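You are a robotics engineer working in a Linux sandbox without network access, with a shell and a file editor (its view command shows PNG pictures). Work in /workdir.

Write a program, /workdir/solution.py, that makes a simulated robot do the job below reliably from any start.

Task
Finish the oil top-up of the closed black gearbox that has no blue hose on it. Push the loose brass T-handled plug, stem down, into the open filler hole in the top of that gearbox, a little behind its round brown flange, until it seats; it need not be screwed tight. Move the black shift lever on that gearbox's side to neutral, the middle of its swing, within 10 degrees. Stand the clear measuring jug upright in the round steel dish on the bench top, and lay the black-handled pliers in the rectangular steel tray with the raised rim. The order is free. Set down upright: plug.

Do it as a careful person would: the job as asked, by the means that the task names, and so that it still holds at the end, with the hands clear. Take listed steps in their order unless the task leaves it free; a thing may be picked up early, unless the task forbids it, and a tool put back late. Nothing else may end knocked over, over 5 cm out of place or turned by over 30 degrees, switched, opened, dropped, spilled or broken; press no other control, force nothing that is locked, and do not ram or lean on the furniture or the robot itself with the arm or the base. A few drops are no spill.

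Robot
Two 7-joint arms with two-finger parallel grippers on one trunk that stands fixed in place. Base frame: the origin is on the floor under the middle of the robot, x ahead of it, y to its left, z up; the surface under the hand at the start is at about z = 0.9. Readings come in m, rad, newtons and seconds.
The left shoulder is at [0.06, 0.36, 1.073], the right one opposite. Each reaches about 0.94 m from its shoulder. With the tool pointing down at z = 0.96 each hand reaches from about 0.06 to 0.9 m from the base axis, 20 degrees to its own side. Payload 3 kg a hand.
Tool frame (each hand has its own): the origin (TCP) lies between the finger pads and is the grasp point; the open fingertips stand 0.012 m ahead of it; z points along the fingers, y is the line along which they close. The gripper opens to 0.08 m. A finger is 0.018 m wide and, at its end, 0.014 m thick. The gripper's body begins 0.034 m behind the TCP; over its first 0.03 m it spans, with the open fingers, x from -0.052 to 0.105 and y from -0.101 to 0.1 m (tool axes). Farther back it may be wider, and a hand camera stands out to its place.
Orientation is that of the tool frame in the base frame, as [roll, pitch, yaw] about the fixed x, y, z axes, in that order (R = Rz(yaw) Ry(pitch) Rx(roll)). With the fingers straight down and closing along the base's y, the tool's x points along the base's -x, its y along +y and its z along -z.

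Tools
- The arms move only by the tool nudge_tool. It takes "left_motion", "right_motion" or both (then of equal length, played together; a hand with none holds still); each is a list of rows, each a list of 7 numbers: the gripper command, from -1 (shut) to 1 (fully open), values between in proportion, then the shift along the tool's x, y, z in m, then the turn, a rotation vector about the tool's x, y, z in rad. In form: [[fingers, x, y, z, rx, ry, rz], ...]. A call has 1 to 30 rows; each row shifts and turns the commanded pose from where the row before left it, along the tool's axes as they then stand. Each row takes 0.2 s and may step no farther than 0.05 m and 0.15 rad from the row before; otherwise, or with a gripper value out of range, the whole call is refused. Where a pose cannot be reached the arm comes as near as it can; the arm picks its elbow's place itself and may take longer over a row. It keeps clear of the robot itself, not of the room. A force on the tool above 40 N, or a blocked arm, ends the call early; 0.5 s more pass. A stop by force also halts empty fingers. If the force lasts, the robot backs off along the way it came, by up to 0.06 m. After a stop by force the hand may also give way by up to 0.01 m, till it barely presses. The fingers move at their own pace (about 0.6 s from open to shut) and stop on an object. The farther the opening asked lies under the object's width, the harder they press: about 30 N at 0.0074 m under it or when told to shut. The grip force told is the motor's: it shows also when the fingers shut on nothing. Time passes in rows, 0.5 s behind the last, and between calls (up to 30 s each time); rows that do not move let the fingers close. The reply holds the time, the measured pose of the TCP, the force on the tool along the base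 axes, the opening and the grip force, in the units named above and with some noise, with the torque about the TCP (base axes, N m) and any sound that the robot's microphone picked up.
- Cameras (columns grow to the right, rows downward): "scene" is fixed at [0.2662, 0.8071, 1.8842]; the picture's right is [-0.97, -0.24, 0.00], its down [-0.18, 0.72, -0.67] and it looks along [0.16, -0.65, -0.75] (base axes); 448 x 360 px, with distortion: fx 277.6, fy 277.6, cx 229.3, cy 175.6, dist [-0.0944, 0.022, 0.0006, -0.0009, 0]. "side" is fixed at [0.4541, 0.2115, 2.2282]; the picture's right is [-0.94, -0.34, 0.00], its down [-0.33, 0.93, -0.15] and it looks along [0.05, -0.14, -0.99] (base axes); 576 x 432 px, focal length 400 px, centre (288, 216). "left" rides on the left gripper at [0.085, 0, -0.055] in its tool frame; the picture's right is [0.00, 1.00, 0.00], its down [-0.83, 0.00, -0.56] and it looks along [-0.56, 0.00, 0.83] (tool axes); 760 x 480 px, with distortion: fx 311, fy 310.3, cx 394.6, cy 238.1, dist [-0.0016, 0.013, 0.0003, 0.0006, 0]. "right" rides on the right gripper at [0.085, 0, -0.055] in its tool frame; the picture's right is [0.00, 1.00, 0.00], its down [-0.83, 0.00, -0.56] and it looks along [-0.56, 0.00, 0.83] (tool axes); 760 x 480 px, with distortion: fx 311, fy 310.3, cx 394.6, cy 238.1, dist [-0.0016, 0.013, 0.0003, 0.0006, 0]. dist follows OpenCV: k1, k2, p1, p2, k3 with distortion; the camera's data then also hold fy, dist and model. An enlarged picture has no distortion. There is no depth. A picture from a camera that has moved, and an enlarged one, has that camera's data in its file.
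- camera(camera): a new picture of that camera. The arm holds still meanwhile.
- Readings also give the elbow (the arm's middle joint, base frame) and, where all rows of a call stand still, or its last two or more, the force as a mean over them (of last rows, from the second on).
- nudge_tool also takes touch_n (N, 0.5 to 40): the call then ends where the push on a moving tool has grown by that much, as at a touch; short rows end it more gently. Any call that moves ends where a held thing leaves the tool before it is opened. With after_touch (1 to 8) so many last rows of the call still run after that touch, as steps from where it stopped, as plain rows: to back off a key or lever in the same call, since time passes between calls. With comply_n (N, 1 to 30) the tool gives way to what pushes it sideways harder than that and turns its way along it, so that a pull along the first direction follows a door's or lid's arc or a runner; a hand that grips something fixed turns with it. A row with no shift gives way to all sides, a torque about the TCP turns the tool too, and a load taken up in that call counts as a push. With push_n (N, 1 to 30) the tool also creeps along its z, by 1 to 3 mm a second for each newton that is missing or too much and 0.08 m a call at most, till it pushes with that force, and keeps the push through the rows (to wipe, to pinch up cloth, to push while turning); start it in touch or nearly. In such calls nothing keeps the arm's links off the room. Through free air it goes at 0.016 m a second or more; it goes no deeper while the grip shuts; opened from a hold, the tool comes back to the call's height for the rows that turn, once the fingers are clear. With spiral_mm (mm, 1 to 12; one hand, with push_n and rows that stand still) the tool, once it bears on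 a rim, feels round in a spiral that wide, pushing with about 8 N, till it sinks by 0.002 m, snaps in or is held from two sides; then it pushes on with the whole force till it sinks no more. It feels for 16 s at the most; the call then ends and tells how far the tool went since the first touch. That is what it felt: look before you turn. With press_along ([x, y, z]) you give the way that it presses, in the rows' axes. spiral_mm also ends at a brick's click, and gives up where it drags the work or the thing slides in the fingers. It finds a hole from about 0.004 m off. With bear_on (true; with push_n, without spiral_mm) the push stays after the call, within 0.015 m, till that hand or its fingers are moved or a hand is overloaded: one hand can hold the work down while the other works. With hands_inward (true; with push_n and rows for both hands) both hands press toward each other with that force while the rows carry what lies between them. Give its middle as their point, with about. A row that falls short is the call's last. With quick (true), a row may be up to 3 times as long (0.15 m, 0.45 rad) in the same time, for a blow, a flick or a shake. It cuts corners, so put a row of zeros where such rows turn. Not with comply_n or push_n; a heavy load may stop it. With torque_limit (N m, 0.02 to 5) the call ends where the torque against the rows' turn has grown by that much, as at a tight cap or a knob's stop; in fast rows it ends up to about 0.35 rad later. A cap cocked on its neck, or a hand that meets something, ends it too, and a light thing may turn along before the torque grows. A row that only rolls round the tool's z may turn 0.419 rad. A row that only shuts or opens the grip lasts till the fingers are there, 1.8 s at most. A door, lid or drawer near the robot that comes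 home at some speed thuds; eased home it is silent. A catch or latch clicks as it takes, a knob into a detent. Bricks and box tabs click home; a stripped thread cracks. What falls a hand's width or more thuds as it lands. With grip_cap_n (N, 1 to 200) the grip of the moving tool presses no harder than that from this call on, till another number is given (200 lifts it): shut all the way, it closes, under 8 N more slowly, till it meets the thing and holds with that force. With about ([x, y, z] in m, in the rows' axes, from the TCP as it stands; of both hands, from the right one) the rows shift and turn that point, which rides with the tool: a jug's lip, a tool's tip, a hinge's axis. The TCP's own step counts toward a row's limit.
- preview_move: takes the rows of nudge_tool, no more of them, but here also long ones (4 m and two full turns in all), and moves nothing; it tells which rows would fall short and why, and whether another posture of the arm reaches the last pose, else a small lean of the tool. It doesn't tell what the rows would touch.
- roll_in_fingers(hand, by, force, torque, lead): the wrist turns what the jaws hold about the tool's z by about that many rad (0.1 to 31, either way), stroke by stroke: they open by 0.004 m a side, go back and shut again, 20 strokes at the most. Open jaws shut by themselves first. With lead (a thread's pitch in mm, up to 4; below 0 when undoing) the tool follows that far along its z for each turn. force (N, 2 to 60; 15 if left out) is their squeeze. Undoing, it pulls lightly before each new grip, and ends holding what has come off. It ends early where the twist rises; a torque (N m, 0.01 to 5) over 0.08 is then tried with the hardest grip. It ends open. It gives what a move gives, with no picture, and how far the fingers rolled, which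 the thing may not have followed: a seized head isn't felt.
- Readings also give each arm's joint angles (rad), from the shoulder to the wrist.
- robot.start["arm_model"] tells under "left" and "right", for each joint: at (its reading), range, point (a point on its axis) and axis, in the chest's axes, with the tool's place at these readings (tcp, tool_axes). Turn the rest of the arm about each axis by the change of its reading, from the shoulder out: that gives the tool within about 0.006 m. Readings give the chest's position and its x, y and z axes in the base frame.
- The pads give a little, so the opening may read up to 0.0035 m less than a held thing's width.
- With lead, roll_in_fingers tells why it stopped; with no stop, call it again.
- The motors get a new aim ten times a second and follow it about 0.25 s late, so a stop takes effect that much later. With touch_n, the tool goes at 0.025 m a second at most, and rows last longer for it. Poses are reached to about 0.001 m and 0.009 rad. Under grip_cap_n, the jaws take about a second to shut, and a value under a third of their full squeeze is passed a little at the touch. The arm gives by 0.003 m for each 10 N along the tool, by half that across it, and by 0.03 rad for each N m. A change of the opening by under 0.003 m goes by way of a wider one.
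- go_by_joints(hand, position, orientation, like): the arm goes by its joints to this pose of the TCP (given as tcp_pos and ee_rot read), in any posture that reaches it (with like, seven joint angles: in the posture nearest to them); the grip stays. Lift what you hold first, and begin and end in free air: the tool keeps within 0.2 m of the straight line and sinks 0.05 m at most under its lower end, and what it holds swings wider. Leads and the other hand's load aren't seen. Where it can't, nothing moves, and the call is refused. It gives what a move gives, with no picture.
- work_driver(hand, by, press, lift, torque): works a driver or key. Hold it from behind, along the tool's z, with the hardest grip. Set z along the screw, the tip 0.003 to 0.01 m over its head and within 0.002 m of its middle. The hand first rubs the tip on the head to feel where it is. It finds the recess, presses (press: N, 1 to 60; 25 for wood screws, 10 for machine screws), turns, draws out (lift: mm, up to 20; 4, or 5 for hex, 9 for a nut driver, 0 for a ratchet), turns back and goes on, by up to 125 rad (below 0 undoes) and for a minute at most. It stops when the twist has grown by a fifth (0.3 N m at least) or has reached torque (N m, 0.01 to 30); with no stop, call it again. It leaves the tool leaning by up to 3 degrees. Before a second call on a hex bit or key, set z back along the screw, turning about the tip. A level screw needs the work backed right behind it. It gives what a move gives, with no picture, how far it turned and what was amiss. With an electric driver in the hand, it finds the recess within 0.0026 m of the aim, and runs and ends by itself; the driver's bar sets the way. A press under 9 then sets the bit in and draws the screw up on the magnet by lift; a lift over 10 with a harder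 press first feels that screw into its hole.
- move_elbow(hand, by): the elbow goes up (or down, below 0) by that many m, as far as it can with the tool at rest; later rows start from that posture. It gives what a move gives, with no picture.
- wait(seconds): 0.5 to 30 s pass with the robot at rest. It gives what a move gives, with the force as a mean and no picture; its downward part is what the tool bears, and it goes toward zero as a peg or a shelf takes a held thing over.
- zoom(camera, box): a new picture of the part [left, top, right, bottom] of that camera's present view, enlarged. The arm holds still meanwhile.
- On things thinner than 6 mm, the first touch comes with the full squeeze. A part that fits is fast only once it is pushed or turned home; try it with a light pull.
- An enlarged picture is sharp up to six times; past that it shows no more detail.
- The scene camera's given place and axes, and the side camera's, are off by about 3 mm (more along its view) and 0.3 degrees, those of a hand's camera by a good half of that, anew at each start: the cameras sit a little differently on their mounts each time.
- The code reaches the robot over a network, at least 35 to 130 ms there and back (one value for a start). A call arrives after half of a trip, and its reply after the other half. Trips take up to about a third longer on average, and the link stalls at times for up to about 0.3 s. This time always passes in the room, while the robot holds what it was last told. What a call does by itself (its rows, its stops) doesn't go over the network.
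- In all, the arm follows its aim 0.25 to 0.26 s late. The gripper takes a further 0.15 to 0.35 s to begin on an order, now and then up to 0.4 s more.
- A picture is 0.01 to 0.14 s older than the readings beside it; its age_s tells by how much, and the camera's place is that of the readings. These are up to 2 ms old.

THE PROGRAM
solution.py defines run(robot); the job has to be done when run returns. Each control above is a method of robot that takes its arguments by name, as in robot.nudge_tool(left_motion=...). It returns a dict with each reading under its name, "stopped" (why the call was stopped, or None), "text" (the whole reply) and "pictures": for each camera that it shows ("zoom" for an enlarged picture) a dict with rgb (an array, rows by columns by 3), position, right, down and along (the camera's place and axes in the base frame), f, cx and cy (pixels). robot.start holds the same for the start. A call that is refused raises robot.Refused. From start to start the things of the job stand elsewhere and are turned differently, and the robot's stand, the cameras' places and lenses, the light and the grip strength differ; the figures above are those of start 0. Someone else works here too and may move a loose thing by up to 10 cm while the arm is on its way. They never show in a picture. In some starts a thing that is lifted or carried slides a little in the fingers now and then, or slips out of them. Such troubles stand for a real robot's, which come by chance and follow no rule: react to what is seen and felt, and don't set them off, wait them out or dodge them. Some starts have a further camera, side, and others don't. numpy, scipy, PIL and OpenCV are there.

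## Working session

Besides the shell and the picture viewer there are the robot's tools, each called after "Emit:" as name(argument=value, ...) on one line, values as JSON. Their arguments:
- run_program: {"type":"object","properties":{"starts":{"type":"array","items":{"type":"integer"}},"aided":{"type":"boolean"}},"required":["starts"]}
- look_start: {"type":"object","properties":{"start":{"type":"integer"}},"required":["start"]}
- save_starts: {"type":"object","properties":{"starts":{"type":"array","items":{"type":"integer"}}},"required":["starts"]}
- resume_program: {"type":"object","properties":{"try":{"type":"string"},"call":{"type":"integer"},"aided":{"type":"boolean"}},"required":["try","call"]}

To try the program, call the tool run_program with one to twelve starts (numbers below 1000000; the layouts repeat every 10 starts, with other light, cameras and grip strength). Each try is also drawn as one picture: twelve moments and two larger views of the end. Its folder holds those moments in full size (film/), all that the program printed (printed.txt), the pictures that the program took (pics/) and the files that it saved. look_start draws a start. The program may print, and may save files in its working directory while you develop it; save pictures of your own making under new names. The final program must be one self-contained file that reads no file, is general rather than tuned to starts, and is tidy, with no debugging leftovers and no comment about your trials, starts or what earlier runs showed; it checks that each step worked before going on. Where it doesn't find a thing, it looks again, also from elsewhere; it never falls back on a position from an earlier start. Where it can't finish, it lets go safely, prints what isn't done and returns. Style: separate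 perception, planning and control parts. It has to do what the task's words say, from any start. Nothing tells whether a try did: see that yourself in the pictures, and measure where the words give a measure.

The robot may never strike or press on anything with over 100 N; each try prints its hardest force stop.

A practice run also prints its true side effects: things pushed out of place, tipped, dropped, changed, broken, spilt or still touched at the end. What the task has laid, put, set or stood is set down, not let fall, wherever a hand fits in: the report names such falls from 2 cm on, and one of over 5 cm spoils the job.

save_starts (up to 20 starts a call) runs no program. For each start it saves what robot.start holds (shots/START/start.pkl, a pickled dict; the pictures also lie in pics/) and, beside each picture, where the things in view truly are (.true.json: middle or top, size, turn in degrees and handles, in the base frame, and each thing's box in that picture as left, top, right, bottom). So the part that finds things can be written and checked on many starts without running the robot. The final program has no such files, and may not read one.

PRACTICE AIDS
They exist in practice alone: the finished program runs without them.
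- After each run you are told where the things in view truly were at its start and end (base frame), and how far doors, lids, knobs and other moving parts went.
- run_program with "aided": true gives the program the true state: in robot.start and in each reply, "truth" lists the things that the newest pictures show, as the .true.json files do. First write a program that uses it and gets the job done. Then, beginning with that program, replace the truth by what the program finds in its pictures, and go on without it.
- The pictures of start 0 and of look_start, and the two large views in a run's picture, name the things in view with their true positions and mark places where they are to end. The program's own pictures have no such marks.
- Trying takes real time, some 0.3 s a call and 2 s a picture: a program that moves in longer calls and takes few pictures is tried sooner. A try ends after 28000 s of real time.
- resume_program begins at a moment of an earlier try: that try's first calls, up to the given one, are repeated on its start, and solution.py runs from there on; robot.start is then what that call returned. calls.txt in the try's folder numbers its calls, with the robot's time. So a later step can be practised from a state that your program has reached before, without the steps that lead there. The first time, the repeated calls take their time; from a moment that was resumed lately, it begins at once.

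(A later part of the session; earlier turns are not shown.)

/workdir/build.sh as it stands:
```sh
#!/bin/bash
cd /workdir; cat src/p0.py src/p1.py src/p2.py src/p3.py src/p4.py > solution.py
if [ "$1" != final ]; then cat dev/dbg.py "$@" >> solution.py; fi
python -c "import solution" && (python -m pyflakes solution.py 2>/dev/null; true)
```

```bash
cd /workdir && ./build.sh final && awk 'length>120{print FILENAME": "FNR": "length}' solution.py; python -m pyflakes solution.py; wc -l solution.py; diff <(cat src_046/p?.py) solution.py
```

```text
solution.py: 1411: 121
1558 solution.py
11c11
< from itertools import product
---
> from itertools import product, takewhile
614c614,616
< HOVER = {"plug": 0.06, "jug": 0.055, "pliers": 0.05}
---
> HOVER = {"plug": 0.06, "jug": 0.042, "pliers": 0.05}
> # The jug is carried so low that it stays standing if it slips, and is raised only beside the dish.
> LOW_CARRY = 0.028
623c625,626
<     "jug": np.array([(0, 0, 0.05, 0.055), (0, 0, 0.1, 0.065), (0.09, 0, 0.045, 0.02), (0.09, 0, 0.115, 0.025)]),
---
>     "jug": np.array([(0, 0, 0.055, 0.055), (0, 0, 0.1, 0.065), (0.09, 0, 0.045, 0.02), (0.09, 0, 0.115, 0.025),
>                      *((x, y, 0.012, 0.012) for x, y in arc(0.039)[:-1:6])]),
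720c723
<         return pose, backed(pose, 0.09), shifted(pose, [-0.1, 0, 0.02])
---
>         return pose, backed(pose, 0.09), shifted(pose, [-0.1, 0, 0.02 if load is None else 0])
743a747,753
> def low_way(world, hand, start, goal, load):
>     """Closely spaced poses from start to the goal, on the level of start, as far as the load is clear of the dish."""
>     way = route(world, hand, start, raised(goal, start[2, 3] - goal[2, 3]), 0, ["dish"], load) or []
>     tools = (tool for a, b in zip([start] + way, way) for tool in between(hand, a, b, 0.005, 0.04))
>     return [start, *takewhile(lambda tool: distance_to(world, ["dish"], carry_balls(tool, load)) > 0.018, tools)]
> 
> 
822c832
<         wall = make_pose([JUG_RIM - 0.002, 0, JUG_HEIGHT - 0.023], turn([0, 0.08, 0]))
---
>         wall = make_pose([JUG_RIM - 0.002, 0, JUG_HEIGHT - 0.029], turn([0, 0.08, 0]))
972c982
< LOW_STOP = {"plug": 0.035, "jug": 0.045, "pliers": 0.035}
---
> LOW_STOP = {"plug": 0.035, "jug": 0.051, "pliers": 0.035}
1017,1019c1027,1029
<     def move(self, goal, step=0.04, swing=0.12, **options):
<         """Go straight to a pose. With touch_n, tell whether the hand touched something on the way."""
<         rows = self.rows([self.aim] + between(self.hand, self.aim, goal, step, swing))
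---
>     def move_through(self, poses, **options):
>         """Go through poses, one to a row. With touch_n, tell whether the hand touched something on the way."""
>         rows = self.rows([self.aim] + poses)
1026,1027c1036,1037
<         distance, angle = gap(self.pose, goal)
<         self.aim = goal if distance < 0.006 and angle < 0.04 else self.pose
---
>         distance, angle = gap(self.pose, poses[-1])
>         self.aim = poses[-1] if distance < 0.006 and angle < 0.04 else self.pose
1031a1042,1044
>     def move(self, goal, step=0.04, swing=0.12, **options):
>         return self.move_through(between(self.hand, self.aim, goal, step, swing), **options)
> 
1193a1207,1210
>     def note_if_moved(self, name, found):
>         if is_sure(name, found) and way_gone(name, self.world[name], found.pose) > 0.02:
>             self.world[name] = found.pose
> 
1205,1207c1222
<             found = self.look_closer(thing, self.world[thing], views, 0.11)
<             if is_sure(thing, found) and way_gone(thing, self.world[thing], found.pose) > 0.02:
<                 self.world[thing] = found.pose
---
>             self.note_if_moved(thing, self.look_closer(thing, self.world[thing], views, 0.11))
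1245c1260
<         arm.move(backed(arm.aim, HOVER[name] - gap(arm.aim, tool)[0]), 0.012)
---
>         arm.move(backed(arm.aim, LOW_STOP[name] + 0.015 - gap(arm.aim, tool)[0]), 0.012)
1325a1341,1346
>     def put_straight_down(self):
>         arm = self.load.arm
>         with suppress(Setback):
>             arm.move(raised(arm.aim, BENCH - arm.aim[2, 3]), 0.005, touch_n=3)
>         self.release()
> 
1354,1359c1375,1377
<         if self.load:
<             arm = self.load.arm
<             with suppress(Setback):
<                 arm.move(raised(arm.aim, BENCH - arm.aim[2, 3]), 0.005, touch_n=3)
<             with suppress(Setback):
<                 self.release()
---
>         with suppress(Setback):
>             if self.load:
>                 self.put_straight_down()
1364c1382
<                     arm.move(backed(arm.aim, 0.045), 0.005, touch_n=8)
---
>                     arm.move(backed(arm.aim, 0.055), 0.005, touch_n=8)
1391a1410,1423
>     def carry_low(self):
>         """Carry the jug just over the bench to beside the dish. If it slides down or meets something, leave it there."""
>         arm = self.load.arm
>         arm.move(backed(arm.aim, LOW_CARRY), 0.012)
>         self.check_hold()
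>         self.note_if_moved("dish", find_near("dish", arm.look(), self.world, self.world["dish"], 0.12))
>         way = low_way(without(self.world, "jug"), arm.hand, arm.aim, self.goal_tool(),
>                       carry_balls(self.held, LOAD_BALLS["jug"]))
>         touched = arm.move_through(way, touch_n=5) or arm.move(raised(arm.aim, -LOW_CARRY / 2), 0.005, touch_n=3)
>         self.check_hold()
>         if touched:
>             self.put_straight_down()
>             raise Setback("the jug slid down in the fingers or met something")
> 
1412c1444,1447
<         self.lift()
---
>         if name == "jug":
>             self.carry_low()
>         else:
>             self.lift()
python3.13: No module named pyflakes
```

Emit:
run_program(starts=[170,171,172,173,174,175,176,177,178,179,187,197])

```text
start 170: the program ran to its end; ended at 186 s after 135 calls; force stops 0; side effects: none; picture: runs/057_start170/film.png
truly, at the start (base frame, m): oil filler plug middle [0.44, 0.15, 0.918], turned -90.0 degrees; bolted gearbox middle [0.686, 0.03, 1.065], turned 90.0 degrees; bolted shift lever middle [0.615, -0.068, 1.171], turned to 31.9 degrees (shut -32.0, open 32.0); measuring jug middle [0.402, -0.18, 0.972], turned -129.0 degrees; parts dish top [0.611, -0.368, 0.914], turned -177.0 degrees; circlip pliers middle [0.572, 0.369, 0.905], turned -90.0 degrees; drying tray top [0.4, 0.416, 0.901], turned 94.0 degrees; bolted output coupling middle [0.52, 0.01, 1.112], turned to 0.0 degrees (shut 0.0, open 360.0); bolt shank middle [0.7, 0.206, 1.149], slid to 0.0 (shut 0.0, open 0.042); outer mounting bolt middle [0.7, 0.233, 1.149], turned to 0.0 degrees (shut 0.0, open 9474.0); inner mounting bolt middle [0.7, -0.157, 1.148], turned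 to 0.0 degrees (shut 0.0, open 14283.0); bolt shank middle [0.7, -0.12, 1.148], slid to 0.0 (shut 0.0, open 0.063)
truly, at the end (base frame, m): oil filler plug middle [0.617, 0.046, 1.208], turned -87.0 degrees; bolted gearbox middle [0.686, 0.03, 1.065], turned 90.0 degrees; bolted shift lever middle [0.611, -0.068, 1.172], turned to -0.0 degrees (shut -32.0, open 32.0); measuring jug middle [0.603, -0.378, 0.986], turned -133.0 degrees; parts dish top [0.611, -0.368, 0.914], turned -177.0 degrees; circlip pliers middle [0.414, 0.422, 0.909], turned -80.0 degrees; drying tray top [0.4, 0.416, 0.901], turned 94.0 degrees; outer mounting bolt middle [0.7, 0.233, 1.149], turned to 0.0 degrees (shut 0.0, open 9474.0); gauge needle middle [0.68, -0.56, 1.032], turned to 26.9 degrees (shut 0.0, open 270.0); bolt shank middle [0.7, 0.206, 1.149], slid to 0.0 (shut 0.0, open 0.042); pliers handle middle [0.381, 0.435, 0.91], turned to -0.0 degrees (shut 0.0, open 14.0); steel tongs middle [0.415, -0.486, 0.908], turned -90.0 degrees; drying tray middle [0.4, 0.416, 0.909], turned 94.0 degrees; heater dial middle [0.505, -0.618, 0.936], turned to 0.0 degrees (shut 0.0, open 90.0); inner mounting bolt middle [0.7, -0.157, 1.148], turned to 0.0 degrees (shut 0.0, open 14283.0)
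truly, parts that move: bolted shift lever turns from -32 (shut) to 32 (open) degrees: 31.9 at the start, -0 to 31.9 on the way, -0 at the end; bolted output coupling turns from 0 (shut) to 360 (open) degrees: 0 at the start, 0 to 0 on the way, 0 at the end; bolt shank slides from 0 (shut) to 42 (open) mm: 0 at the start, 0 to 0 on the way, 0 at the end; outer mounting bolt turns from 0 (shut) to 9474 (open) degrees: 0 at the start, 0 to 0 on the way, 0 at the end; inner mounting bolt turns from 0 (shut) to 14283 (open) degrees: 0 at the start, 0 to 0 on the way, 0 at the end; bolt shank slides from 0 (shut) to 63 (open) mm: 0 at the start, 0 to 0 on the way, 0 at the end; pliers handle turns from 0 (shut) to 14 (open) degrees: -0 at the start, -0 to 0.6 on the way, -0 at the end; bolted input shaft turns from 0 (shut) to 360 (open) degrees: 0 at the start, 0 to 0 on the way, 0 at the end

start 171: the program ran to its end; ended at 198 s after 137 calls; force stops 0; side effects: none; picture: runs/057_start171/film.png
truly, at the start (base frame, m): oil filler plug middle [0.39, 0.1, 0.918], turned -90.0 degrees; bolted gearbox middle [0.636, -0.02, 1.065], turned 90.0 degrees; bolted shift lever middle [0.565, -0.117, 1.171], turned to 31.9 degrees (shut -32.0, open 32.0); measuring jug middle [0.27, -0.122, 0.972], turned -90.0 degrees; parts dish top [0.62, -0.314, 0.914], turned -57.0 degrees; circlip pliers middle [0.521, 0.319, 0.905], turned -90.0 degrees; drying tray top [0.336, 0.28, 0.901], turned 15.0 degrees; bolted output coupling middle [0.47, -0.04, 1.112], turned to 0.0 degrees (shut 0.0, open 360.0)
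truly, at the end (base frame, m): oil filler plug middle [0.567, -0.004, 1.208], turned -90.0 degrees; bolted gearbox middle [0.636, -0.02, 1.065], turned 90.0 degrees; bolted shift lever middle [0.561, -0.117, 1.172], turned to 0.0 degrees (shut -32.0, open 32.0); measuring jug middle [0.607, -0.323, 0.986], turned -136.0 degrees; parts dish top [0.62, -0.314, 0.914], turned -56.0 degrees; circlip pliers middle [0.345, 0.266, 0.909], turned -158.0 degrees; drying tray top [0.336, 0.28, 0.901], turned 15.0 degrees; inner mounting bolt middle [0.65, -0.207, 1.148], turned to 0.0 degrees (shut 0.0, open 14283.0); gauge needle middle [0.63, -0.61, 1.032], turned to 26.9 degrees (shut 0.0, open 270.0); outer mounting bolt middle [0.65, 0.183, 1.149], turned to 0.0 degrees (shut 0.0, open 9474.0); bolt shank middle [0.65, -0.17, 1.148], slid to 0.0 (shut 0.0, open 0.063); clutch spring middle [0.796, 0.363, 1.174], turned -82.0 degrees; bolt shank middle [0.65, 0.157, 1.149], slid to 0.0 (shut 0.0, open 0.042); clutch spring middle [0.794, 0.376, 1.15], turned -82.0 degrees; hosed input shaft middle [0.782, 0.568, 1.13], turned to -0.0 degrees (shut 0.0, open 360.0); steel tongs middle [0.366, -0.536, 0.908], turned -90.0 degrees
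truly, parts that move: bolted shift lever turns from -32 (shut) to 32 (open) degrees: 31.9 at the start, 0 to 31.9 on the way, 0 at the end; bolted output coupling turns from 0 (shut) to 360 (open) degrees: 0 at the start, 0 to 0 on the way, 0 at the end; inner mounting bolt turns from 0 (shut) to 14283 (open) degrees: 0 at the start, 0 to 0 on the way, 0 at the end; bolt shank slides from 0 (shut) to 63 (open) mm: 0 at the start, 0 to 0 on the way, 0 at the end; outer mounting bolt turns from 0 (shut) to 9474 (open) degrees: 0 at the start, 0 to 0 on the way, 0 at the end; bolt shank slides from 0 (shut) to 42 (open) mm: 0 at the start, 0 to 0 on the way, 0 at the end; bolted input shaft turns from 0 (shut) to 360 (open) degrees: 0 at the start, 0 to 0 on the way, 0 at the end; hosed input shaft turns from 0 (shut) to 360 (open) degrees: -0 at the start, -0 to -0 on the way, -0 at the end

start 172: the program ran to its end; ended at 184 s after 138 calls; force stops 0; side effects: none; picture: runs/057_start172/film.png
truly, at the start (base frame, m): oil filler plug middle [0.44, 0.2, 0.918], turned -90.0 degrees; bolted gearbox middle [0.686, 0.08, 1.065], turned 90.0 degrees; bolted shift lever middle [0.615, -0.017, 1.171], turned to 31.9 degrees (shut -32.0, open 32.0); measuring jug middle [0.35, -0.194, 0.972], turned -8.0 degrees; parts dish top [0.672, -0.245, 0.914], turned 101.0 degrees; circlip pliers middle [0.571, 0.419, 0.905], turned -90.0 degrees; drying tray top [0.373, 0.48, 0.901], turned -7.0 degrees; outer mounting bolt middle [0.7, 0.283, 1.149], turned to 0.0 degrees (shut 0.0, open 9474.0); bolt shank middle [0.7, 0.257, 1.149], slid to 0.0 (shut 0.0, open 0.042); bolted output coupling middle [0.52, 0.06, 1.112], turned to 0.0 degrees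 (shut 0.0, open 360.0); inner mounting bolt middle [0.7, -0.107, 1.148], turned to 0.0 degrees (shut 0.0, open 14283.0); bolt shank middle [0.7, -0.07, 1.148], slid to 0.0 (shut 0.0, open 0.063); clutch spring middle [0.862, 0.347, 1.189], turned -82.0 degrees; clutch spring middle [0.849, 0.437, 1.195], turned -82.0 degrees; clutch spring middle [0.865, 0.325, 1.165], turned -82.0 degrees
truly, at the end (base frame, m): oil filler plug middle [0.617, 0.096, 1.208], turned -89.0 degrees; bolted gearbox middle [0.686, 0.08, 1.065], turned 90.0 degrees; bolted shift lever middle [0.611, -0.017, 1.172], turned to -0.0 degrees (shut -32.0, open 32.0); measuring jug middle [0.659, -0.254, 0.986], turned -142.0 degrees; parts dish top [0.672, -0.245, 0.914], turned 101.0 degrees; circlip pliers middle [0.362, 0.494, 0.909], turned 0.0 degrees; drying tray top [0.373, 0.48, 0.901], turned -7.0 degrees; outer mounting bolt middle [0.7, 0.283, 1.149], turned to 0.0 degrees (shut 0.0, open 9474.0); bolt shank middle [0.7, 0.257, 1.149], slid to 0.0 (shut 0.0, open 0.042); gauge needle middle [0.68, -0.51, 1.032], turned to 26.9 degrees (shut 0.0, open 270.0); heater dial middle [0.505, -0.568, 0.936], turned to 0.0 degrees (shut 0.0, open 90.0); steel tongs middle [0.416, -0.436, 0.908], turned -90.0 degrees; pliers handle middle [0.344, 0.464, 0.91], turned to -0.0 degrees (shut 0.0, open 14.0); drying tray middle [0.373, 0.48, 0.909], turned -7.0 degrees
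truly, parts that move: bolted shift lever turns from -32 (shut) to 32 (open) degrees: 31.9 at the start, -0 to 31.9 on the way, -0 at the end; outer mounting bolt turns from 0 (shut) to 9474 (open) degrees: 0 at the start, 0 to 0 on the way, 0 at the end; bolt shank slides from 0 (shut) to 42 (open) mm: 0 at the start, 0 to 0 on the way, 0 at the end; bolted output coupling turns from 0 (shut) to 360 (open) degrees: 0 at the start, 0 to 0 on the way, 0 at the end; inner mounting bolt turns from 0 (shut) to 14283 (open) degrees: 0 at the start, 0 to 0 on the way, 0 at the end; bolt shank slides from 0 (shut) to 63 (open) mm: 0 at the start, 0 to 0 on the way, 0 at the end; pliers handle turns from 0 (shut) to 14 (open) degrees: -0 at the start, -0 to -0 on the way, -0 at the end; bolted input shaft turns from 0 (shut) to 360 (open) degrees: 0 at the start, 0 to 0 on the way, 0 at the end

start 173: the program ran to its end; ended at 205 s after 144 calls; force stops 0; side effects: none; picture: runs/057_start173/film.png
truly, at the start (base frame, m): oil filler plug middle [0.44, 0.0, 0.918], turned -90.0 degrees; bolted gearbox middle [0.686, -0.12, 1.065], turned 90.0 degrees; bolted shift lever middle [0.615, -0.217, 1.171], turned to 31.9 degrees (shut -32.0, open 32.0); measuring jug middle [0.372, -0.318, 0.972], turned 71.0 degrees; parts dish top [0.623, -0.459, 0.914], turned -153.0 degrees; circlip pliers middle [0.571, 0.219, 0.905], turned -90.0 degrees; drying tray top [0.42, 0.194, 0.901], turned -83.0 degrees; outer mounting bolt middle [0.7, 0.083, 1.149], turned to 0.0 degrees (shut 0.0, open 9474.0); bolt shank middle [0.7, 0.057, 1.149], slid to 0.0 (shut 0.0, open 0.042); bolted output coupling middle [0.52, -0.14, 1.112], turned to 0.0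 degrees (shut 0.0, open 360.0); clutch spring middle [0.849, 0.237, 1.195], turned -82.0 degrees; clutch spring middle [0.862, 0.147, 1.189], turned -82.0 degrees; clutch spring middle [0.846, 0.263, 1.174], turned -82.0 degrees; clutch spring middle [0.865, 0.125, 1.165], turned -82.0 degrees; inner mounting bolt middle [0.7, -0.307, 1.148], turned to 0.0 degrees (shut 0.0, open 14283.0); bolt shank middle [0.7, -0.27, 1.148], slid to 0.0 (shut 0.0, open 0.063)
truly, at the end (base frame, m): oil filler plug middle [0.617, -0.104, 1.208], turned -89.0 degrees; bolted gearbox middle [0.686, -0.12, 1.065], turned 90.0 degrees; bolted shift lever middle [0.611, -0.217, 1.172], turned to -0.0 degrees (shut -32.0, open 32.0); measuring jug middle [0.612, -0.448, 0.986], turned 138.0 degrees; parts dish top [0.623, -0.459, 0.914], turned -153.0 degrees; circlip pliers middle [0.433, 0.197, 0.909], turned -76.0 degrees; drying tray top [0.42, 0.194, 0.901], turned -83.0 degrees; inner mounting bolt middle [0.7, -0.307, 1.148], turned to 0.0 degrees (shut 0.0, open 14283.0); bolt shank middle [0.7, -0.27, 1.148], slid to 0.0 (shut 0.0, open 0.063); bolted output coupling middle [0.52, -0.14, 1.112], turned to 0.0 degrees (shut 0.0, open 360.0)
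truly, parts that move: bolted shift lever turns from -32 (shut) to 32 (open) degrees: 31.9 at the start, -0.2 to 31.9 on the way, -0 at the end; outer mounting bolt turns from 0 (shut) to 9474 (open) degrees: 0 at the start, 0 to 0 on the way, 0 at the end; bolt shank slides from 0 (shut) to 42 (open) mm: 0 at the start, 0 to 0 on the way, 0 at the end; bolted output coupling turns from 0 (shut) to 360 (open) degrees: 0 at the start, 0 to 0 on the way, 0 at the end; inner mounting bolt turns from 0 (shut) to 14283 (open) degrees: 0 at the start, 0 to 0 on the way, 0 at the end; bolt shank slides from 0 (shut) to 63 (open) mm: 0 at the start, 0 to 0 on the way, 0 at the end; bolted input shaft turns from 0 (shut) to 360 (open) degrees: 0 at the start, 0 to 0 on the way, 0 at the end; spanners drawer slides from 0 (shut) to 400 (open) mm: 0 at the start, 0 to 0 on the way, 0 at the end

start 174: the program ran to its end; ended at 183 s after 138 calls; force stops 0; side effects: none; picture: runs/057_start174/film.png
truly, at the start (base frame, m): oil filler plug middle [0.39, 0.15, 0.918], turned -90.0 degrees; bolted gearbox middle [0.636, 0.03, 1.065], turned 90.0 degrees; bolted shift lever middle [0.565, -0.067, 1.171], turned to 31.9 degrees (shut -32.0, open 32.0); measuring jug middle [0.291, -0.18, 0.972], turned -3.0 degrees; parts dish top [0.549, -0.299, 0.914], turned 85.0 degrees; circlip pliers middle [0.521, 0.369, 0.905], turned -90.0 degrees; drying tray top [0.347, 0.283, 0.901], turned -176.0 degrees; bolted output coupling middle [0.47, 0.01, 1.112], turned to 0.0 degrees (shut 0.0, open 360.0)
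truly, at the end (base frame, m): oil filler plug middle [0.567, 0.046, 1.208], turned -90.0 degrees; bolted gearbox middle [0.636, 0.03, 1.065], turned 90.0 degrees; bolted shift lever middle [0.561, -0.067, 1.172], turned to 0.0 degrees (shut -32.0, open 32.0); measuring jug middle [0.539, -0.292, 0.986], turned 138.0 degrees; parts dish top [0.549, -0.299, 0.914], turned 85.0 degrees; circlip pliers middle [0.353, 0.268, 0.909], turned -169.0 degrees; drying tray top [0.347, 0.283, 0.901], turned -176.0 degrees; outer mounting bolt middle [0.65, 0.233, 1.149], turned to 0.0 degrees (shut 0.0, open 9474.0); gauge needle middle [0.63, -0.56, 1.032], turned to 26.9 degrees (shut 0.0, open 270.0); bolt shank middle [0.65, 0.207, 1.149], slid to 0.0 (shut 0.0, open 0.042); clutch spring middle [0.796, 0.413, 1.174], turned -82.0 degrees; clutch spring middle [0.794, 0.426, 1.15], turned -82.0 degrees; inner mounting bolt middle [0.65, -0.157, 1.148], turned to 0.0 degrees (shut 0.0, open 14283.0); steel tongs middle [0.366, -0.486, 0.908], turned -90.0 degrees; heater dial middle [0.455, -0.618, 0.936], turned to 0.0 degrees (shut 0.0, open 90.0); hosed input shaft middle [0.782, 0.618, 1.13], turned to -0.0 degrees (shut 0.0, open 360.0)
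truly, parts that move: bolted shift lever turns from -32 (shut) to 32 (open) degrees: 31.9 at the start, 0 to 31.9 on the way, 0 at the end; bolted output coupling turns from 0 (shut) to 360 (open) degrees: 0 at the start, 0 to 0 on the way, 0 at the end; inner mounting bolt turns from 0 (shut) to 14283 (open) degrees: 0 at the start, 0 to 0 on the way, 0 at the end; bolt shank slides from 0 (shut) to 63 (open) mm: 0 at the start, 0 to 0 on the way, 0 at the end; outer mounting bolt turns from 0 (shut) to 9474 (open) degrees: 0 at the start, 0 to 0 on the way, 0 at the end; bolt shank slides from 0 (shut) to 42 (open) mm: 0 at the start, 0 to 0 on the way, 0 at the end; pliers handle turns from 0 (shut) to 14 (open) degrees: -0 at the start, -0 to 0.6 on the way, -0 at the end; hosed input shaft turns from 0 (shut) to 360 (open) degrees: -0 at the start, -0 to -0 on the way, -0 at the end

start 175: the program ran to its end; ended at 273 s after 204 calls; force stops 0; side effects: none; picture: runs/057_start175/film.png
truly, at the start (base frame, m): oil filler plug middle [0.44, 0.2, 0.918], turned -90.0 degrees; bolted gearbox middle [0.686, 0.08, 1.065], turned 90.0 degrees; bolted shift lever middle [0.615, -0.018, 1.171], turned to 31.9 degrees (shut -32.0, open 32.0); measuring jug middle [0.44, -0.122, 0.972], turned 98.0 degrees; parts dish top [0.665, -0.194, 0.914], turned -163.0 degrees; circlip pliers middle [0.572, 0.419, 0.905], turned -90.0 degrees; drying tray top [0.41, 0.505, 0.901], turned 96.0 degrees; bolted output coupling middle [0.52, 0.06, 1.112], turned to 0.0 degrees (shut 0.0, open 360.0)
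truly, at the end (base frame, m): oil filler plug middle [0.617, 0.096, 1.208], turned -58.0 degrees; bolted gearbox middle [0.686, 0.08, 1.065], turned 90.0 degrees; bolted shift lever middle [0.611, -0.018, 1.172], turned to -0.0 degrees (shut -32.0, open 32.0); measuring jug middle [0.655, -0.183, 0.986], turned 139.0 degrees; parts dish top [0.665, -0.194, 0.914], turned -163.0 degrees; circlip pliers middle [0.427, 0.51, 0.909], turned -77.0 degrees; drying tray top [0.41, 0.505, 0.901], turned 96.0 degrees; outer mounting bolt middle [0.7, 0.283, 1.149], turned to 0.0 degrees (shut 0.0, open 9474.0); bolt shank middle [0.7, 0.256, 1.149], slid to 0.0 (shut 0.0, open 0.042); gauge needle middle [0.68, -0.51, 1.032], turned to 26.9 degrees (shut 0.0, open 270.0); heater dial middle [0.505, -0.568, 0.936], turned to 0.0 degrees (shut 0.0, open 90.0); steel tongs middle [0.415, -0.436, 0.908], turned -90.0 degrees; pliers handle middle [0.393, 0.521, 0.91], turned to -0.0 degrees (shut 0.0, open 14.0); drying tray middle [0.41, 0.505, 0.909], turned 96.0 degrees
truly, parts that move: bolted shift lever turns from -32 (shut) to 32 (open) degrees: 31.9 at the start, -0.1 to 31.9 on the way, -0 at the end; bolted output coupling turns from 0 (shut) to 360 (open) degrees: 0 at the start, 0 to 0 on the way, 0 at the end; outer mounting bolt turns from 0 (shut) to 9474 (open) degrees: 0 at the start, 0 to 0 on the way, 0 at the end; bolt shank slides from 0 (shut) to 42 (open) mm: 0 at the start, 0 to 0 on the way, 0 at the end; inner mounting bolt turns from 0 (shut) to 14283 (open) degrees: 0 at the start, 0 to 0 on the way, 0 at the end; bolt shank slides from 0 (shut) to 63 (open) mm: 0 at the start, 0 to 0 on the way, 0 at the end; pliers handle turns from 0 (shut) to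 14 (open) degrees: -0 at the start, -0 to -0 on the way, -0 at the end; bolted input shaft turns from 0 (shut) to 360 (open) degrees: 0 at the start, 0 to 0 on the way, 0 at the end
plug: stopped in row 8 (left hand): the held thing left the tool; the commanded pose is now the measured one

start 176: the program ran to its end; ended at 199 s after 142 calls; force stops 0; side effects: none; picture: runs/057_start176/film.png
truly, at the start (base frame, m): oil filler plug middle [0.39, 0.15, 0.918], turned -90.0 degrees; bolted gearbox middle [0.636, 0.03, 1.065], turned 90.0 degrees; bolted shift lever middle [0.565, -0.068, 1.171], turned to 31.9 degrees (shut -32.0, open 32.0); measuring jug middle [0.338, -0.207, 0.972], turned -91.0 degrees; parts dish top [0.53, -0.348, 0.914], turned 157.0 degrees; circlip pliers middle [0.522, 0.369, 0.905], turned -90.0 degrees; drying tray top [0.345, 0.454, 0.901], turned 89.0 degrees; outer mounting bolt middle [0.65, 0.233, 1.149], turned to 0.0 degrees (shut 0.0, open 9474.0); bolt shank middle [0.65, 0.207, 1.149], slid to 0.0 (shut 0.0, open 0.042); bolted output coupling middle [0.47, 0.01, 1.112], turned to 0.0 degrees (shut 0.0, open 360.0); clutch spring middle [0.812, 0.297, 1.189], turned -82.0 degrees; clutch spring middle [0.8, 0.387, 1.195], turned -82.0 degrees
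truly, at the end (base frame, m): oil filler plug middle [0.567, 0.046, 1.208], turned -93.0 degrees; bolted gearbox middle [0.636, 0.03, 1.065], turned 90.0 degrees; bolted shift lever middle [0.561, -0.068, 1.172], turned to 0.0 degrees (shut -32.0, open 32.0); measuring jug middle [0.513, -0.359, 0.986], turned -142.0 degrees; parts dish top [0.53, -0.348, 0.914], turned 157.0 degrees; circlip pliers middle [0.387, 0.457, 0.909], turned -85.0 degrees; drying tray top [0.345, 0.454, 0.901], turned 89.0 degrees; outer mounting bolt middle [0.65, 0.233, 1.149], turned to 0.0 degrees (shut 0.0, open 9474.0); gauge needle middle [0.63, -0.56, 1.032], turned to 26.9 degrees (shut 0.0, open 270.0); bolt shank middle [0.65, 0.207, 1.149], slid to 0.0 (shut 0.0, open 0.042); clutch spring middle [0.796, 0.413, 1.174], turned -82.0 degrees; clutch spring middle [0.794, 0.426, 1.15], turned -82.0 degrees; inner mounting bolt middle [0.65, -0.157, 1.148], turned to 0.0 degrees (shut 0.0, open 14283.0); heater dial middle [0.455, -0.618, 0.936], turned to 0.0 degrees (shut 0.0, open 90.0); steel tongs middle [0.365, -0.486, 0.908], turned -90.0 degrees; pliers handle middle [0.356, 0.473, 0.91], turned to -0.0 degrees (shut 0.0, open 14.0)
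truly, parts that move: bolted shift lever turns from -32 (shut) to 32 (open) degrees: 31.9 at the start, 0 to 31.9 on the way, 0 at the end; outer mounting bolt turns from 0 (shut) to 9474 (open) degrees: 0 at the start, 0 to 0 on the way, 0 at the end; bolt shank slides from 0 (shut) to 42 (open) mm: 0 at the start, 0 to 0 on the way, 0 at the end; bolted output coupling turns from 0 (shut) to 360 (open) degrees: 0 at the start, 0 to 0 on the way, 0 at the end; inner mounting bolt turns from 0 (shut) to 14283 (open) degrees: 0 at the start, 0 to 0 on the way, 0 at the end; bolt shank slides from 0 (shut) to 63 (open) mm: 0 at the start, 0 to 0 on the way, 0 at the end; pliers handle turns from 0 (shut) to 14 (open) degrees: -0 at the start, -0 to 0.3 on the way, -0 at the end; bolted input shaft turns from 0 (shut) to 360 (open) degrees: 0 at the start, 0 to 0 on the way, 0 at the end

start 177: the program ran to its end; ended at 388 s after 254 calls; force stops 0; side effects: gearbox b/cap tipped; gearbox b/cap is still touched; picture: runs/057_start177/film.png
truly, at the start (base frame, m): oil filler plug middle [0.44, 0.0, 0.918], turned -90.0 degrees; bolted gearbox middle [0.686, -0.12, 1.065], turned 90.0 degrees; bolted shift lever middle [0.615, -0.218, 1.171], turned to 31.9 degrees (shut -32.0, open 32.0); measuring jug middle [0.444, -0.181, 0.972], turned -77.0 degrees; parts dish top [0.651, -0.411, 0.914], turned 127.0 degrees; circlip pliers middle [0.572, 0.219, 0.905], turned -90.0 degrees; drying tray top [0.383, 0.43, 0.901], turned 116.0 degrees; bolted output coupling middle [0.52, -0.14, 1.112], turned to 0.0 degrees (shut 0.0, open 360.0)
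truly, at the end (base frame, m): oil filler plug middle [0.159, 0.054, 0.059], turned -80.0 degrees; bolted gearbox middle [0.686, -0.12, 1.065], turned 90.0 degrees; bolted shift lever middle [0.611, -0.218, 1.172], turned to 0.1 degrees (shut -32.0, open 32.0); measuring jug middle [0.637, -0.421, 0.986], turned -137.0 degrees; parts dish top [0.651, -0.411, 0.914], turned 127.0 degrees; circlip pliers middle [0.394, 0.441, 0.909], turned -58.0 degrees; drying tray top [0.383, 0.43, 0.901], turned 116.0 degrees; inner mounting bolt middle [0.7, -0.307, 1.148], turned to 0.0 degrees (shut 0.0, open 14283.0); bolt shank middle [0.7, -0.27, 1.148], slid to 0.0 (shut 0.0, open 0.063); bolted output coupling middle [0.52, -0.14, 1.112], turned to 0.0 degrees (shut 0.0, open 360.0); pliers handle middle [0.359, 0.442, 0.91], turned to 0.0 degrees (shut 0.0, open 14.0); drying tray middle [0.383, 0.43, 0.909], turned 116.0 degrees
truly, parts that move: bolted shift lever turns from -32 (shut) to 32 (open) degrees: 31.9 at the start, 0.1 to 31.9 on the way, 0.1 at the end; bolted output coupling turns from 0 (shut) to 360 (open) degrees: 0 at the start, 0 to 0 on the way, 0 at the end; bolt shank slides from 0 (shut) to 63 (open) mm: 0 at the start, 0 to 0 on the way, 0 at the end; inner mounting bolt turns from 0 (shut) to 14283 (open) degrees: 0 at the start, 0 to 0 on the way, 0 at the end; bolted input shaft turns from 0 (shut) to 360 (open) degrees: 0 at the start, 0 to 0 on the way, 0 at the end; bolt shank slides from 0 (shut) to 42 (open) mm: 0 at the start, 0 to 0 on the way, 0 at the end; outer mounting bolt turns from 0 (shut) to 9474 (open) degrees: 0 at the start, 0 to 0 on the way, 0 at the end; spanners drawer slides from 0 (shut) to 400 (open) mm: 0 at the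 start, 0 to 0 on the way, 0 at the end
plug: the plug slipped out of the fingers
plug: stopped in row 12 (right hand): the held thing left the tool; the commanded pose is now the measured one
plug: no plug found
plug: no plug found
plug: no plug found
plug: no plug found
plug: no plug found
plug: no plug found
Not done: the plug is not seated in the filler hole

start 178: the program ran to its end; ended at 488 s after 310 calls; force stops 0; side effects: none; picture: runs/057_start178/film.png
truly, at the start (base frame, m): oil filler plug middle [0.39, 0.2, 0.918], turned -90.0 degrees; bolted gearbox middle [0.636, 0.08, 1.065], turned 90.0 degrees; bolted shift lever middle [0.565, -0.018, 1.171], turned to 31.9 degrees (shut -32.0, open 32.0); measuring jug middle [0.318, -0.184, 0.972], turned 169.0 degrees; parts dish top [0.622, -0.226, 0.914], turned 16.0 degrees; circlip pliers middle [0.522, 0.419, 0.905], turned -90.0 degrees; drying tray top [0.318, 0.469, 0.901], turned 172.0 degrees; bolt shank middle [0.65, -0.07, 1.148], slid to 0.0 (shut 0.0, open 0.063); inner mounting bolt middle [0.65, -0.107, 1.148], turned to 0.0 degrees (shut 0.0, open 14283.0); bolted output coupling middle [0.47, 0.06, 1.112], turned to 0.0 degrees (shut 0.0, open 360.0); bolt shank middle [0.65, 0.257, 1.149], slid to 0.0 (shut 0.0, open 0.042); outer mounting bolt middle [0.65, 0.283, 1.149], turned to 0.0 degrees (shut 0.0, open 9474.0); clutch spring middle [0.812, 0.347, 1.189], turned -82.0 degrees; clutch spring middle [0.815, 0.325, 1.165], turned -82.0 degrees; bolted input shaft middle [0.796, 0.06, 1.112], turned to 0.0 degrees (shut 0.0, open 360.0); clutch spring middle [0.817, 0.315, 1.142], turned -82.0 degrees
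truly, at the end (base frame, m): oil filler plug middle [0.567, 0.096, 1.208], turned -59.0 degrees; bolted gearbox middle [0.636, 0.08, 1.065], turned 90.0 degrees; bolted shift lever middle [0.561, -0.018, 1.172], turned to 0.0 degrees (shut -32.0, open 32.0); measuring jug middle [0.605, -0.223, 0.986], turned 169.0 degrees; parts dish top [0.622, -0.226, 0.914], turned 16.0 degrees; circlip pliers middle [0.313, 0.457, 0.909], turned 177.0 degrees; drying tray top [0.316, 0.469, 0.901], turned 172.0 degrees; outer mounting bolt middle [0.65, 0.283, 1.149], turned to 0.0 degrees (shut 0.0, open 9474.0); bolt shank middle [0.65, 0.257, 1.149], slid to 0.0 (shut 0.0, open 0.042); gauge needle middle [0.63, -0.51, 1.032], turned to 26.9 degrees (shut 0.0, open 270.0); clutch spring middle [0.796, 0.463, 1.174], turned -82.0 degrees; heater dial middle [0.455, -0.568, 0.936], turned to 0.0 degrees (shut 0.0, open 90.0); clutch spring middle [0.794, 0.476, 1.15], turned -82.0 degrees; steel tongs middle [0.365, -0.436, 0.908], turned -90.0 degrees; pliers handle middle [0.333, 0.486, 0.91], turned to -0.0 degrees (shut 0.0, open 14.0); drying tray middle [0.316, 0.469, 0.909], turned 172.0 degrees
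truly, parts that move: bolted shift lever turns from -32 (shut) to 32 (open) degrees: 31.9 at the start, 0 to 31.9 on the way, 0 at the end; bolt shank slides from 0 (shut) to 63 (open) mm: 0 at the start, 0 to 0 on the way, 0 at the end; inner mounting bolt turns from 0 (shut) to 14283 (open) degrees: 0 at the start, 0 to 0 on the way, 0 at the end; bolted output coupling turns from 0 (shut) to 360 (open) degrees: 0 at the start, 0 to 0 on the way, 0 at the end; bolt shank slides from 0 (shut) to 42 (open) mm: 0 at the start, 0 to 0 on the way, 0 at the end; outer mounting bolt turns from 0 (shut) to 9474 (open) degrees: 0 at the start, 0 to 0 on the way, 0 at the end; bolted input shaft turns from 0 (shut) to 360 (open) degrees: 0 at the start, 0 to 0 on the way, 0 at the end; pliers handle turns from 0 (shut) to 14 (open) degrees: -0 at the start, -0 to 0.1 on the way, -0 at the end
pliers: stopped in row 10 (left hand): the held thing left the tool; the commanded pose is now the measured one
pliers: the fingers did not close on the pliers
pliers: the pliers slipped out of the fingers
plug: stopped in row 14 (left hand): the held thing left the tool; the commanded pose is now the measured one
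plug: stopped in row 10 (left hand): the held thing left the tool; the commanded pose is now the measured one

start 179: the program ran to its end; ended at 180 s after 132 calls; force stops 0; side effects: none; picture: runs/057_start179/film.png
truly, at the start (base frame, m): oil filler plug middle [0.44, 0.2, 0.918], turned -90.0 degrees; bolted gearbox middle [0.686, 0.08, 1.065], turned 90.0 degrees; bolted shift lever middle [0.615, -0.018, 1.171], turned to 31.9 degrees (shut -32.0, open 32.0); measuring jug middle [0.386, -0.092, 0.972], turned 137.0 degrees; parts dish top [0.6, -0.23, 0.914], turned -80.0 degrees; circlip pliers middle [0.572, 0.419, 0.905], turned -90.0 degrees; drying tray top [0.38, 0.454, 0.901], turned 28.0 degrees; bolted output coupling middle [0.52, 0.06, 1.112], turned to 0.0 degrees (shut 0.0, open 360.0)
truly, at the end (base frame, m): oil filler plug middle [0.617, 0.096, 1.208], turned -89.0 degrees; bolted gearbox middle [0.686, 0.08, 1.065], turned 90.0 degrees; bolted shift lever middle [0.611, -0.018, 1.172], turned to -0.0 degrees (shut -32.0, open 32.0); measuring jug middle [0.589, -0.219, 0.986], turned 140.0 degrees; parts dish top [0.6, -0.23, 0.914], turned -80.0 degrees; circlip pliers middle [0.39, 0.443, 0.909], turned -145.0 degrees; drying tray top [0.38, 0.454, 0.901], turned 28.0 degrees; outer mounting bolt middle [0.7, 0.283, 1.149], turned to 0.0 degrees (shut 0.0, open 9474.0); bolt shank middle [0.7, 0.256, 1.149], slid to 0.0 (shut 0.0, open 0.042); gauge needle middle [0.68, -0.51, 1.032], turned to 26.9 degrees (shut 0.0, open 270.0); heater dial middle [0.505, -0.568, 0.936], turned to 0.0 degrees (shut 0.0, open 90.0); pliers handle middle [0.388, 0.478, 0.91], turned to -0.0 degrees (shut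 0.0, open 14.0); steel tongs middle [0.415, -0.436, 0.908], turned -90.0 degrees; drying tray middle [0.38, 0.454, 0.909], turned 28.0 degrees
truly, parts that move: bolted shift lever turns from -32 (shut) to 32 (open) degrees: 31.9 at the start, -0.1 to 31.9 on the way, -0 at the end; bolted output coupling turns from 0 (shut) to 360 (open) degrees: 0 at the start, 0 to 0 on the way, 0 at the end; bolt shank slides from 0 (shut) to 42 (open) mm: 0 at the start, 0 to 0 on the way, 0 at the end; outer mounting bolt turns from 0 (shut) to 9474 (open) degrees: 0 at the start, 0 to 0 on the way, 0 at the end; inner mounting bolt turns from 0 (shut) to 14283 (open) degrees: 0 at the start, 0 to 0 on the way, 0 at the end; bolt shank slides from 0 (shut) to 63 (open) mm: 0 at the start, 0 to 0 on the way, 0 at the end; pliers handle turns from 0 (shut) to 14 (open) degrees: -0 at the start, -0 to 0.1 on the way, -0 at the end; bolted input shaft turns from 0 (shut) to 360 (open) degrees: 0 at the start, 0 to 0 on the way, 0 at the end

start 187: the program ran to its end; ended at 177 s after 129 calls; force stops 0; side effects: none; picture: runs/057_start187/film.png
truly, at the start (base frame, m): oil filler plug middle [0.44, 0.0, 0.918], turned -90.0 degrees; bolted gearbox middle [0.686, -0.12, 1.065], turned 90.0 degrees; bolted shift lever middle [0.615, -0.218, 1.171], turned to 31.9 degrees (shut -32.0, open 32.0); measuring jug middle [0.444, -0.181, 0.972], turned -77.0 degrees; parts dish top [0.651, -0.411, 0.914], turned 127.0 degrees; circlip pliers middle [0.572, 0.219, 0.905], turned -90.0 degrees; drying tray top [0.383, 0.43, 0.901], turned 116.0 degrees; bolted output coupling middle [0.52, -0.14, 1.112], turned to 0.0 degrees (shut 0.0, open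 360.0); bolt shank middle [0.7, -0.27, 1.148], slid to 0.0 (shut 0.0, open 0.063); inner mounting bolt middle [0.7, -0.307, 1.148], turned to 0.0 degrees (shut 0.0, open 14283.0)
truly, at the end (base frame, m): oil filler plug middle [0.617, -0.104, 1.208], turned -88.0 degrees; bolted gearbox middle [0.686, -0.12, 1.065], turned 90.0 degrees; bolted shift lever middle [0.611, -0.218, 1.172], turned to -0.0 degrees (shut -32.0, open 32.0); measuring jug middle [0.643, -0.416, 0.986], turned -142.0 degrees; parts dish top [0.651, -0.411, 0.914], turned 127.0 degrees; circlip pliers middle [0.394, 0.439, 0.909], turned -58.0 degrees; drying tray top [0.383, 0.43, 0.901], turned 116.0 degrees; inner mounting bolt middle [0.7, -0.307, 1.148], turned to 0.0 degrees (shut 0.0, open 14283.0); bolt shank middle [0.7, -0.27, 1.148], slid to 0.0 (shut 0.0, open 0.063); bolted output coupling middle [0.52, -0.14, 1.112], turned to 0.0 degrees (shut 0.0, open 360.0); pliers handle middle [0.358, 0.439, 0.91], turned to -0.0 degrees (shut 0.0, open 14.0); drying tray middle [0.383, 0.43, 0.909], turned 116.0 degrees
truly, parts that move: bolted shift lever turns from -32 (shut) to 32 (open) degrees: 31.9 at the start, -0 to 31.9 on the way, -0 at the end; bolted output coupling turns from 0 (shut) to 360 (open) degrees: 0 at the start, 0 to 0 on the way, 0 at the end; bolt shank slides from 0 (shut) to 63 (open) mm: 0 at the start, 0 to 0 on the way, 0 at the end; inner mounting bolt turns from 0 (shut) to 14283 (open) degrees: 0 at the start, 0 to 0 on the way, 0 at the end; bolted input shaft turns from 0 (shut) to 360 (open) degrees: 0 at the start, 0 to 0 on the way, 0 at the end; bolt shank slides from 0 (shut) to 42 (open) mm: 0 at the start, 0 to 0 on the way, 0 at the end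; outer mounting bolt turns from 0 (shut) to 9474 (open) degrees: 0 at the start, 0 to 0 on the way, 0 at the end; spanners drawer slides from 0 (shut) to 400 (open) mm: 0 at the start, 0 to 0 on the way, 0 at the end

start 197: the program ran to its end; ended at 192 s after 144 calls; force stops 0; side effects: none; picture: runs/057_start197/film.png
truly, at the start (base frame, m): oil filler plug middle [0.44, 0.0, 0.918], turned -90.0 degrees; bolted gearbox middle [0.686, -0.12, 1.065], turned 90.0 degrees; bolted shift lever middle [0.615, -0.218, 1.171], turned to 31.9 degrees (shut -32.0, open 32.0); measuring jug middle [0.444, -0.181, 0.972], turned -77.0 degrees; parts dish top [0.651, -0.411, 0.914], turned 127.0 degrees; circlip pliers middle [0.572, 0.219, 0.905], turned -90.0 degrees; drying tray top [0.383, 0.43, 0.901], turned 116.0 degrees; bolted output coupling middle [0.52, -0.14, 1.112], turned to 0.0 degrees (shut 0.0, open 360.0)
truly, at the end (base frame, m): oil filler plug middle [0.617, -0.104, 1.208], turned -89.0 degrees; bolted gearbox middle [0.686, -0.12, 1.065], turned 90.0 degrees; bolted shift lever middle [0.611, -0.218, 1.172], turned to 0.0 degrees (shut -32.0, open 32.0); measuring jug middle [0.637, -0.423, 0.986], turned -136.0 degrees; parts dish top [0.651, -0.411, 0.914], turned 127.0 degrees; circlip pliers middle [0.392, 0.438, 0.909], turned -58.0 degrees; drying tray top [0.383, 0.43, 0.901], turned 116.0 degrees; inner mounting bolt middle [0.7, -0.307, 1.148], turned to 0.0 degrees (shut 0.0, open 14283.0); bolt shank middle [0.7, -0.27, 1.148], slid to 0.0 (shut 0.0, open 0.063); bolted output coupling middle [0.52, -0.14, 1.112], turned to 0.0 degrees (shut 0.0, open 360.0); pliers handle middle [0.357,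 0.437, 0.91], turned to -0.0 degrees (shut 0.0, open 14.0); drying tray middle [0.383, 0.43, 0.909], turned 116.0 degrees
truly, parts that move: bolted shift lever turns from -32 (shut) to 32 (open) degrees: 31.9 at the start, 0 to 31.9 on the way, 0 at the end; bolted output coupling turns from 0 (shut) to 360 (open) degrees: 0 at the start, 0 to 0 on the way, 0 at the end; bolt shank slides from 0 (shut) to 63 (open) mm: 0 at the start, 0 to 0 on the way, 0 at the end; inner mounting bolt turns from 0 (shut) to 14283 (open) degrees: 0 at the start, 0 to 0 on the way, 0 at the end; bolt shank slides from 0 (shut) to 42 (open) mm: 0 at the start, 0 to 0 on the way, 0 at the end; outer mounting bolt turns from 0 (shut) to 9474 (open) degrees: 0 at the start, 0 to 0 on the way, 0 at the end; bolted input shaft turns from 0 (shut) to 360 (open) degrees: 0 at the start, 0 to 0 on the way, 0 at the end; spanners drawer slides from 0 (shut) to 400 (open) mm: 0 at the start, 0 to 0 on the way, 0 at the end
```

```bash
cd /workdir && cp solution.py dev/final_057.py && cp -r src src_057 && sed -n 95,175p runs/057_start177/calls.txt | cut -c1-220
```

```text
95 144.3 s nudge_tool
96 145.6 s nudge_tool
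97 148.6 s nudge_tool
98 151.1 s nudge_tool
99 154.3 s nudge_tool
100 155.6 s nudge_tool
101 157.6 s nudge_tool
102 159.1 s nudge_tool
103 159.2 s camera
104 159.3 s camera
105 161.2 s zoom
106 162.3 s zoom
107 163.4 s zoom
108 164.4 s zoom
109 167.3 s nudge_tool
110 167.4 s preview_move
111 170.8 s nudge_tool
112 173.2 s nudge_tool
113 173.4 s zoom
114 175.7 s nudge_tool
115 175.9 s zoom
116 180.1 s nudge_tool
117 180.2 s zoom
118 182.6 s nudge_tool
119 185.2 s nudge_tool
120 186.7 s nudge_tool
121 186.8 s zoom
122 188.2 s nudge_tool
123 189.8 s nudge_tool
124 191.1 s nudge_tool
125 192.3 s nudge_tool
126 193.4 s nudge_tool
127 193.5 s zoom
128 196.5 s nudge_tool
129 199.8 s nudge_tool
130 200.0 s preview_move
131 203.3 s nudge_tool
132 205.5 s nudge_tool
133 205.6 s zoom
134 208.1 s nudge_tool
135 208.2 s zoom
136 209.9 s nudge_tool
137 212.9 s nudge_tool
138 213.1 s zoom
139 214.7 s nudge_tool
140 216.3 s nudge_tool
141 216.4 s preview_move
142 219.4 s nudge_tool
143 220.6 s nudge_tool
144 223.7 s nudge_tool
145 226.1 s nudge_tool
146 227.6 s nudge_tool
147 229.4 s nudge_tool
148 230.5 s nudge_tool
149 230.6 s camera
150 230.7 s camera
151 233.2 s nudge_tool
152 234.9 s nudge_tool
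153 235.0 s camera
154 235.2 s camera
155 238.7 s nudge_tool
156 240.5 s nudge_tool
157 240.7 s camera
158 240.8 s camera
159 246.0 s nudge_tool
160 248.8 s nudge_tool
161 249.0 s camera
162 249.1 s camera
163 251.8 s nudge_tool
164 254.4 s nudge_tool
165 254.5 s camera
166 254.7 s camera
167 258.0 s nudge_tool
168 259.6 s nudge_tool
169 259.8 s camera
170 259.9 s camera
171 264.4 s nudge_tool
172 266.2 s nudge_tool
173 266.3 s camera
174 266.5 s camera
175 271.0 s nudge_tool
```

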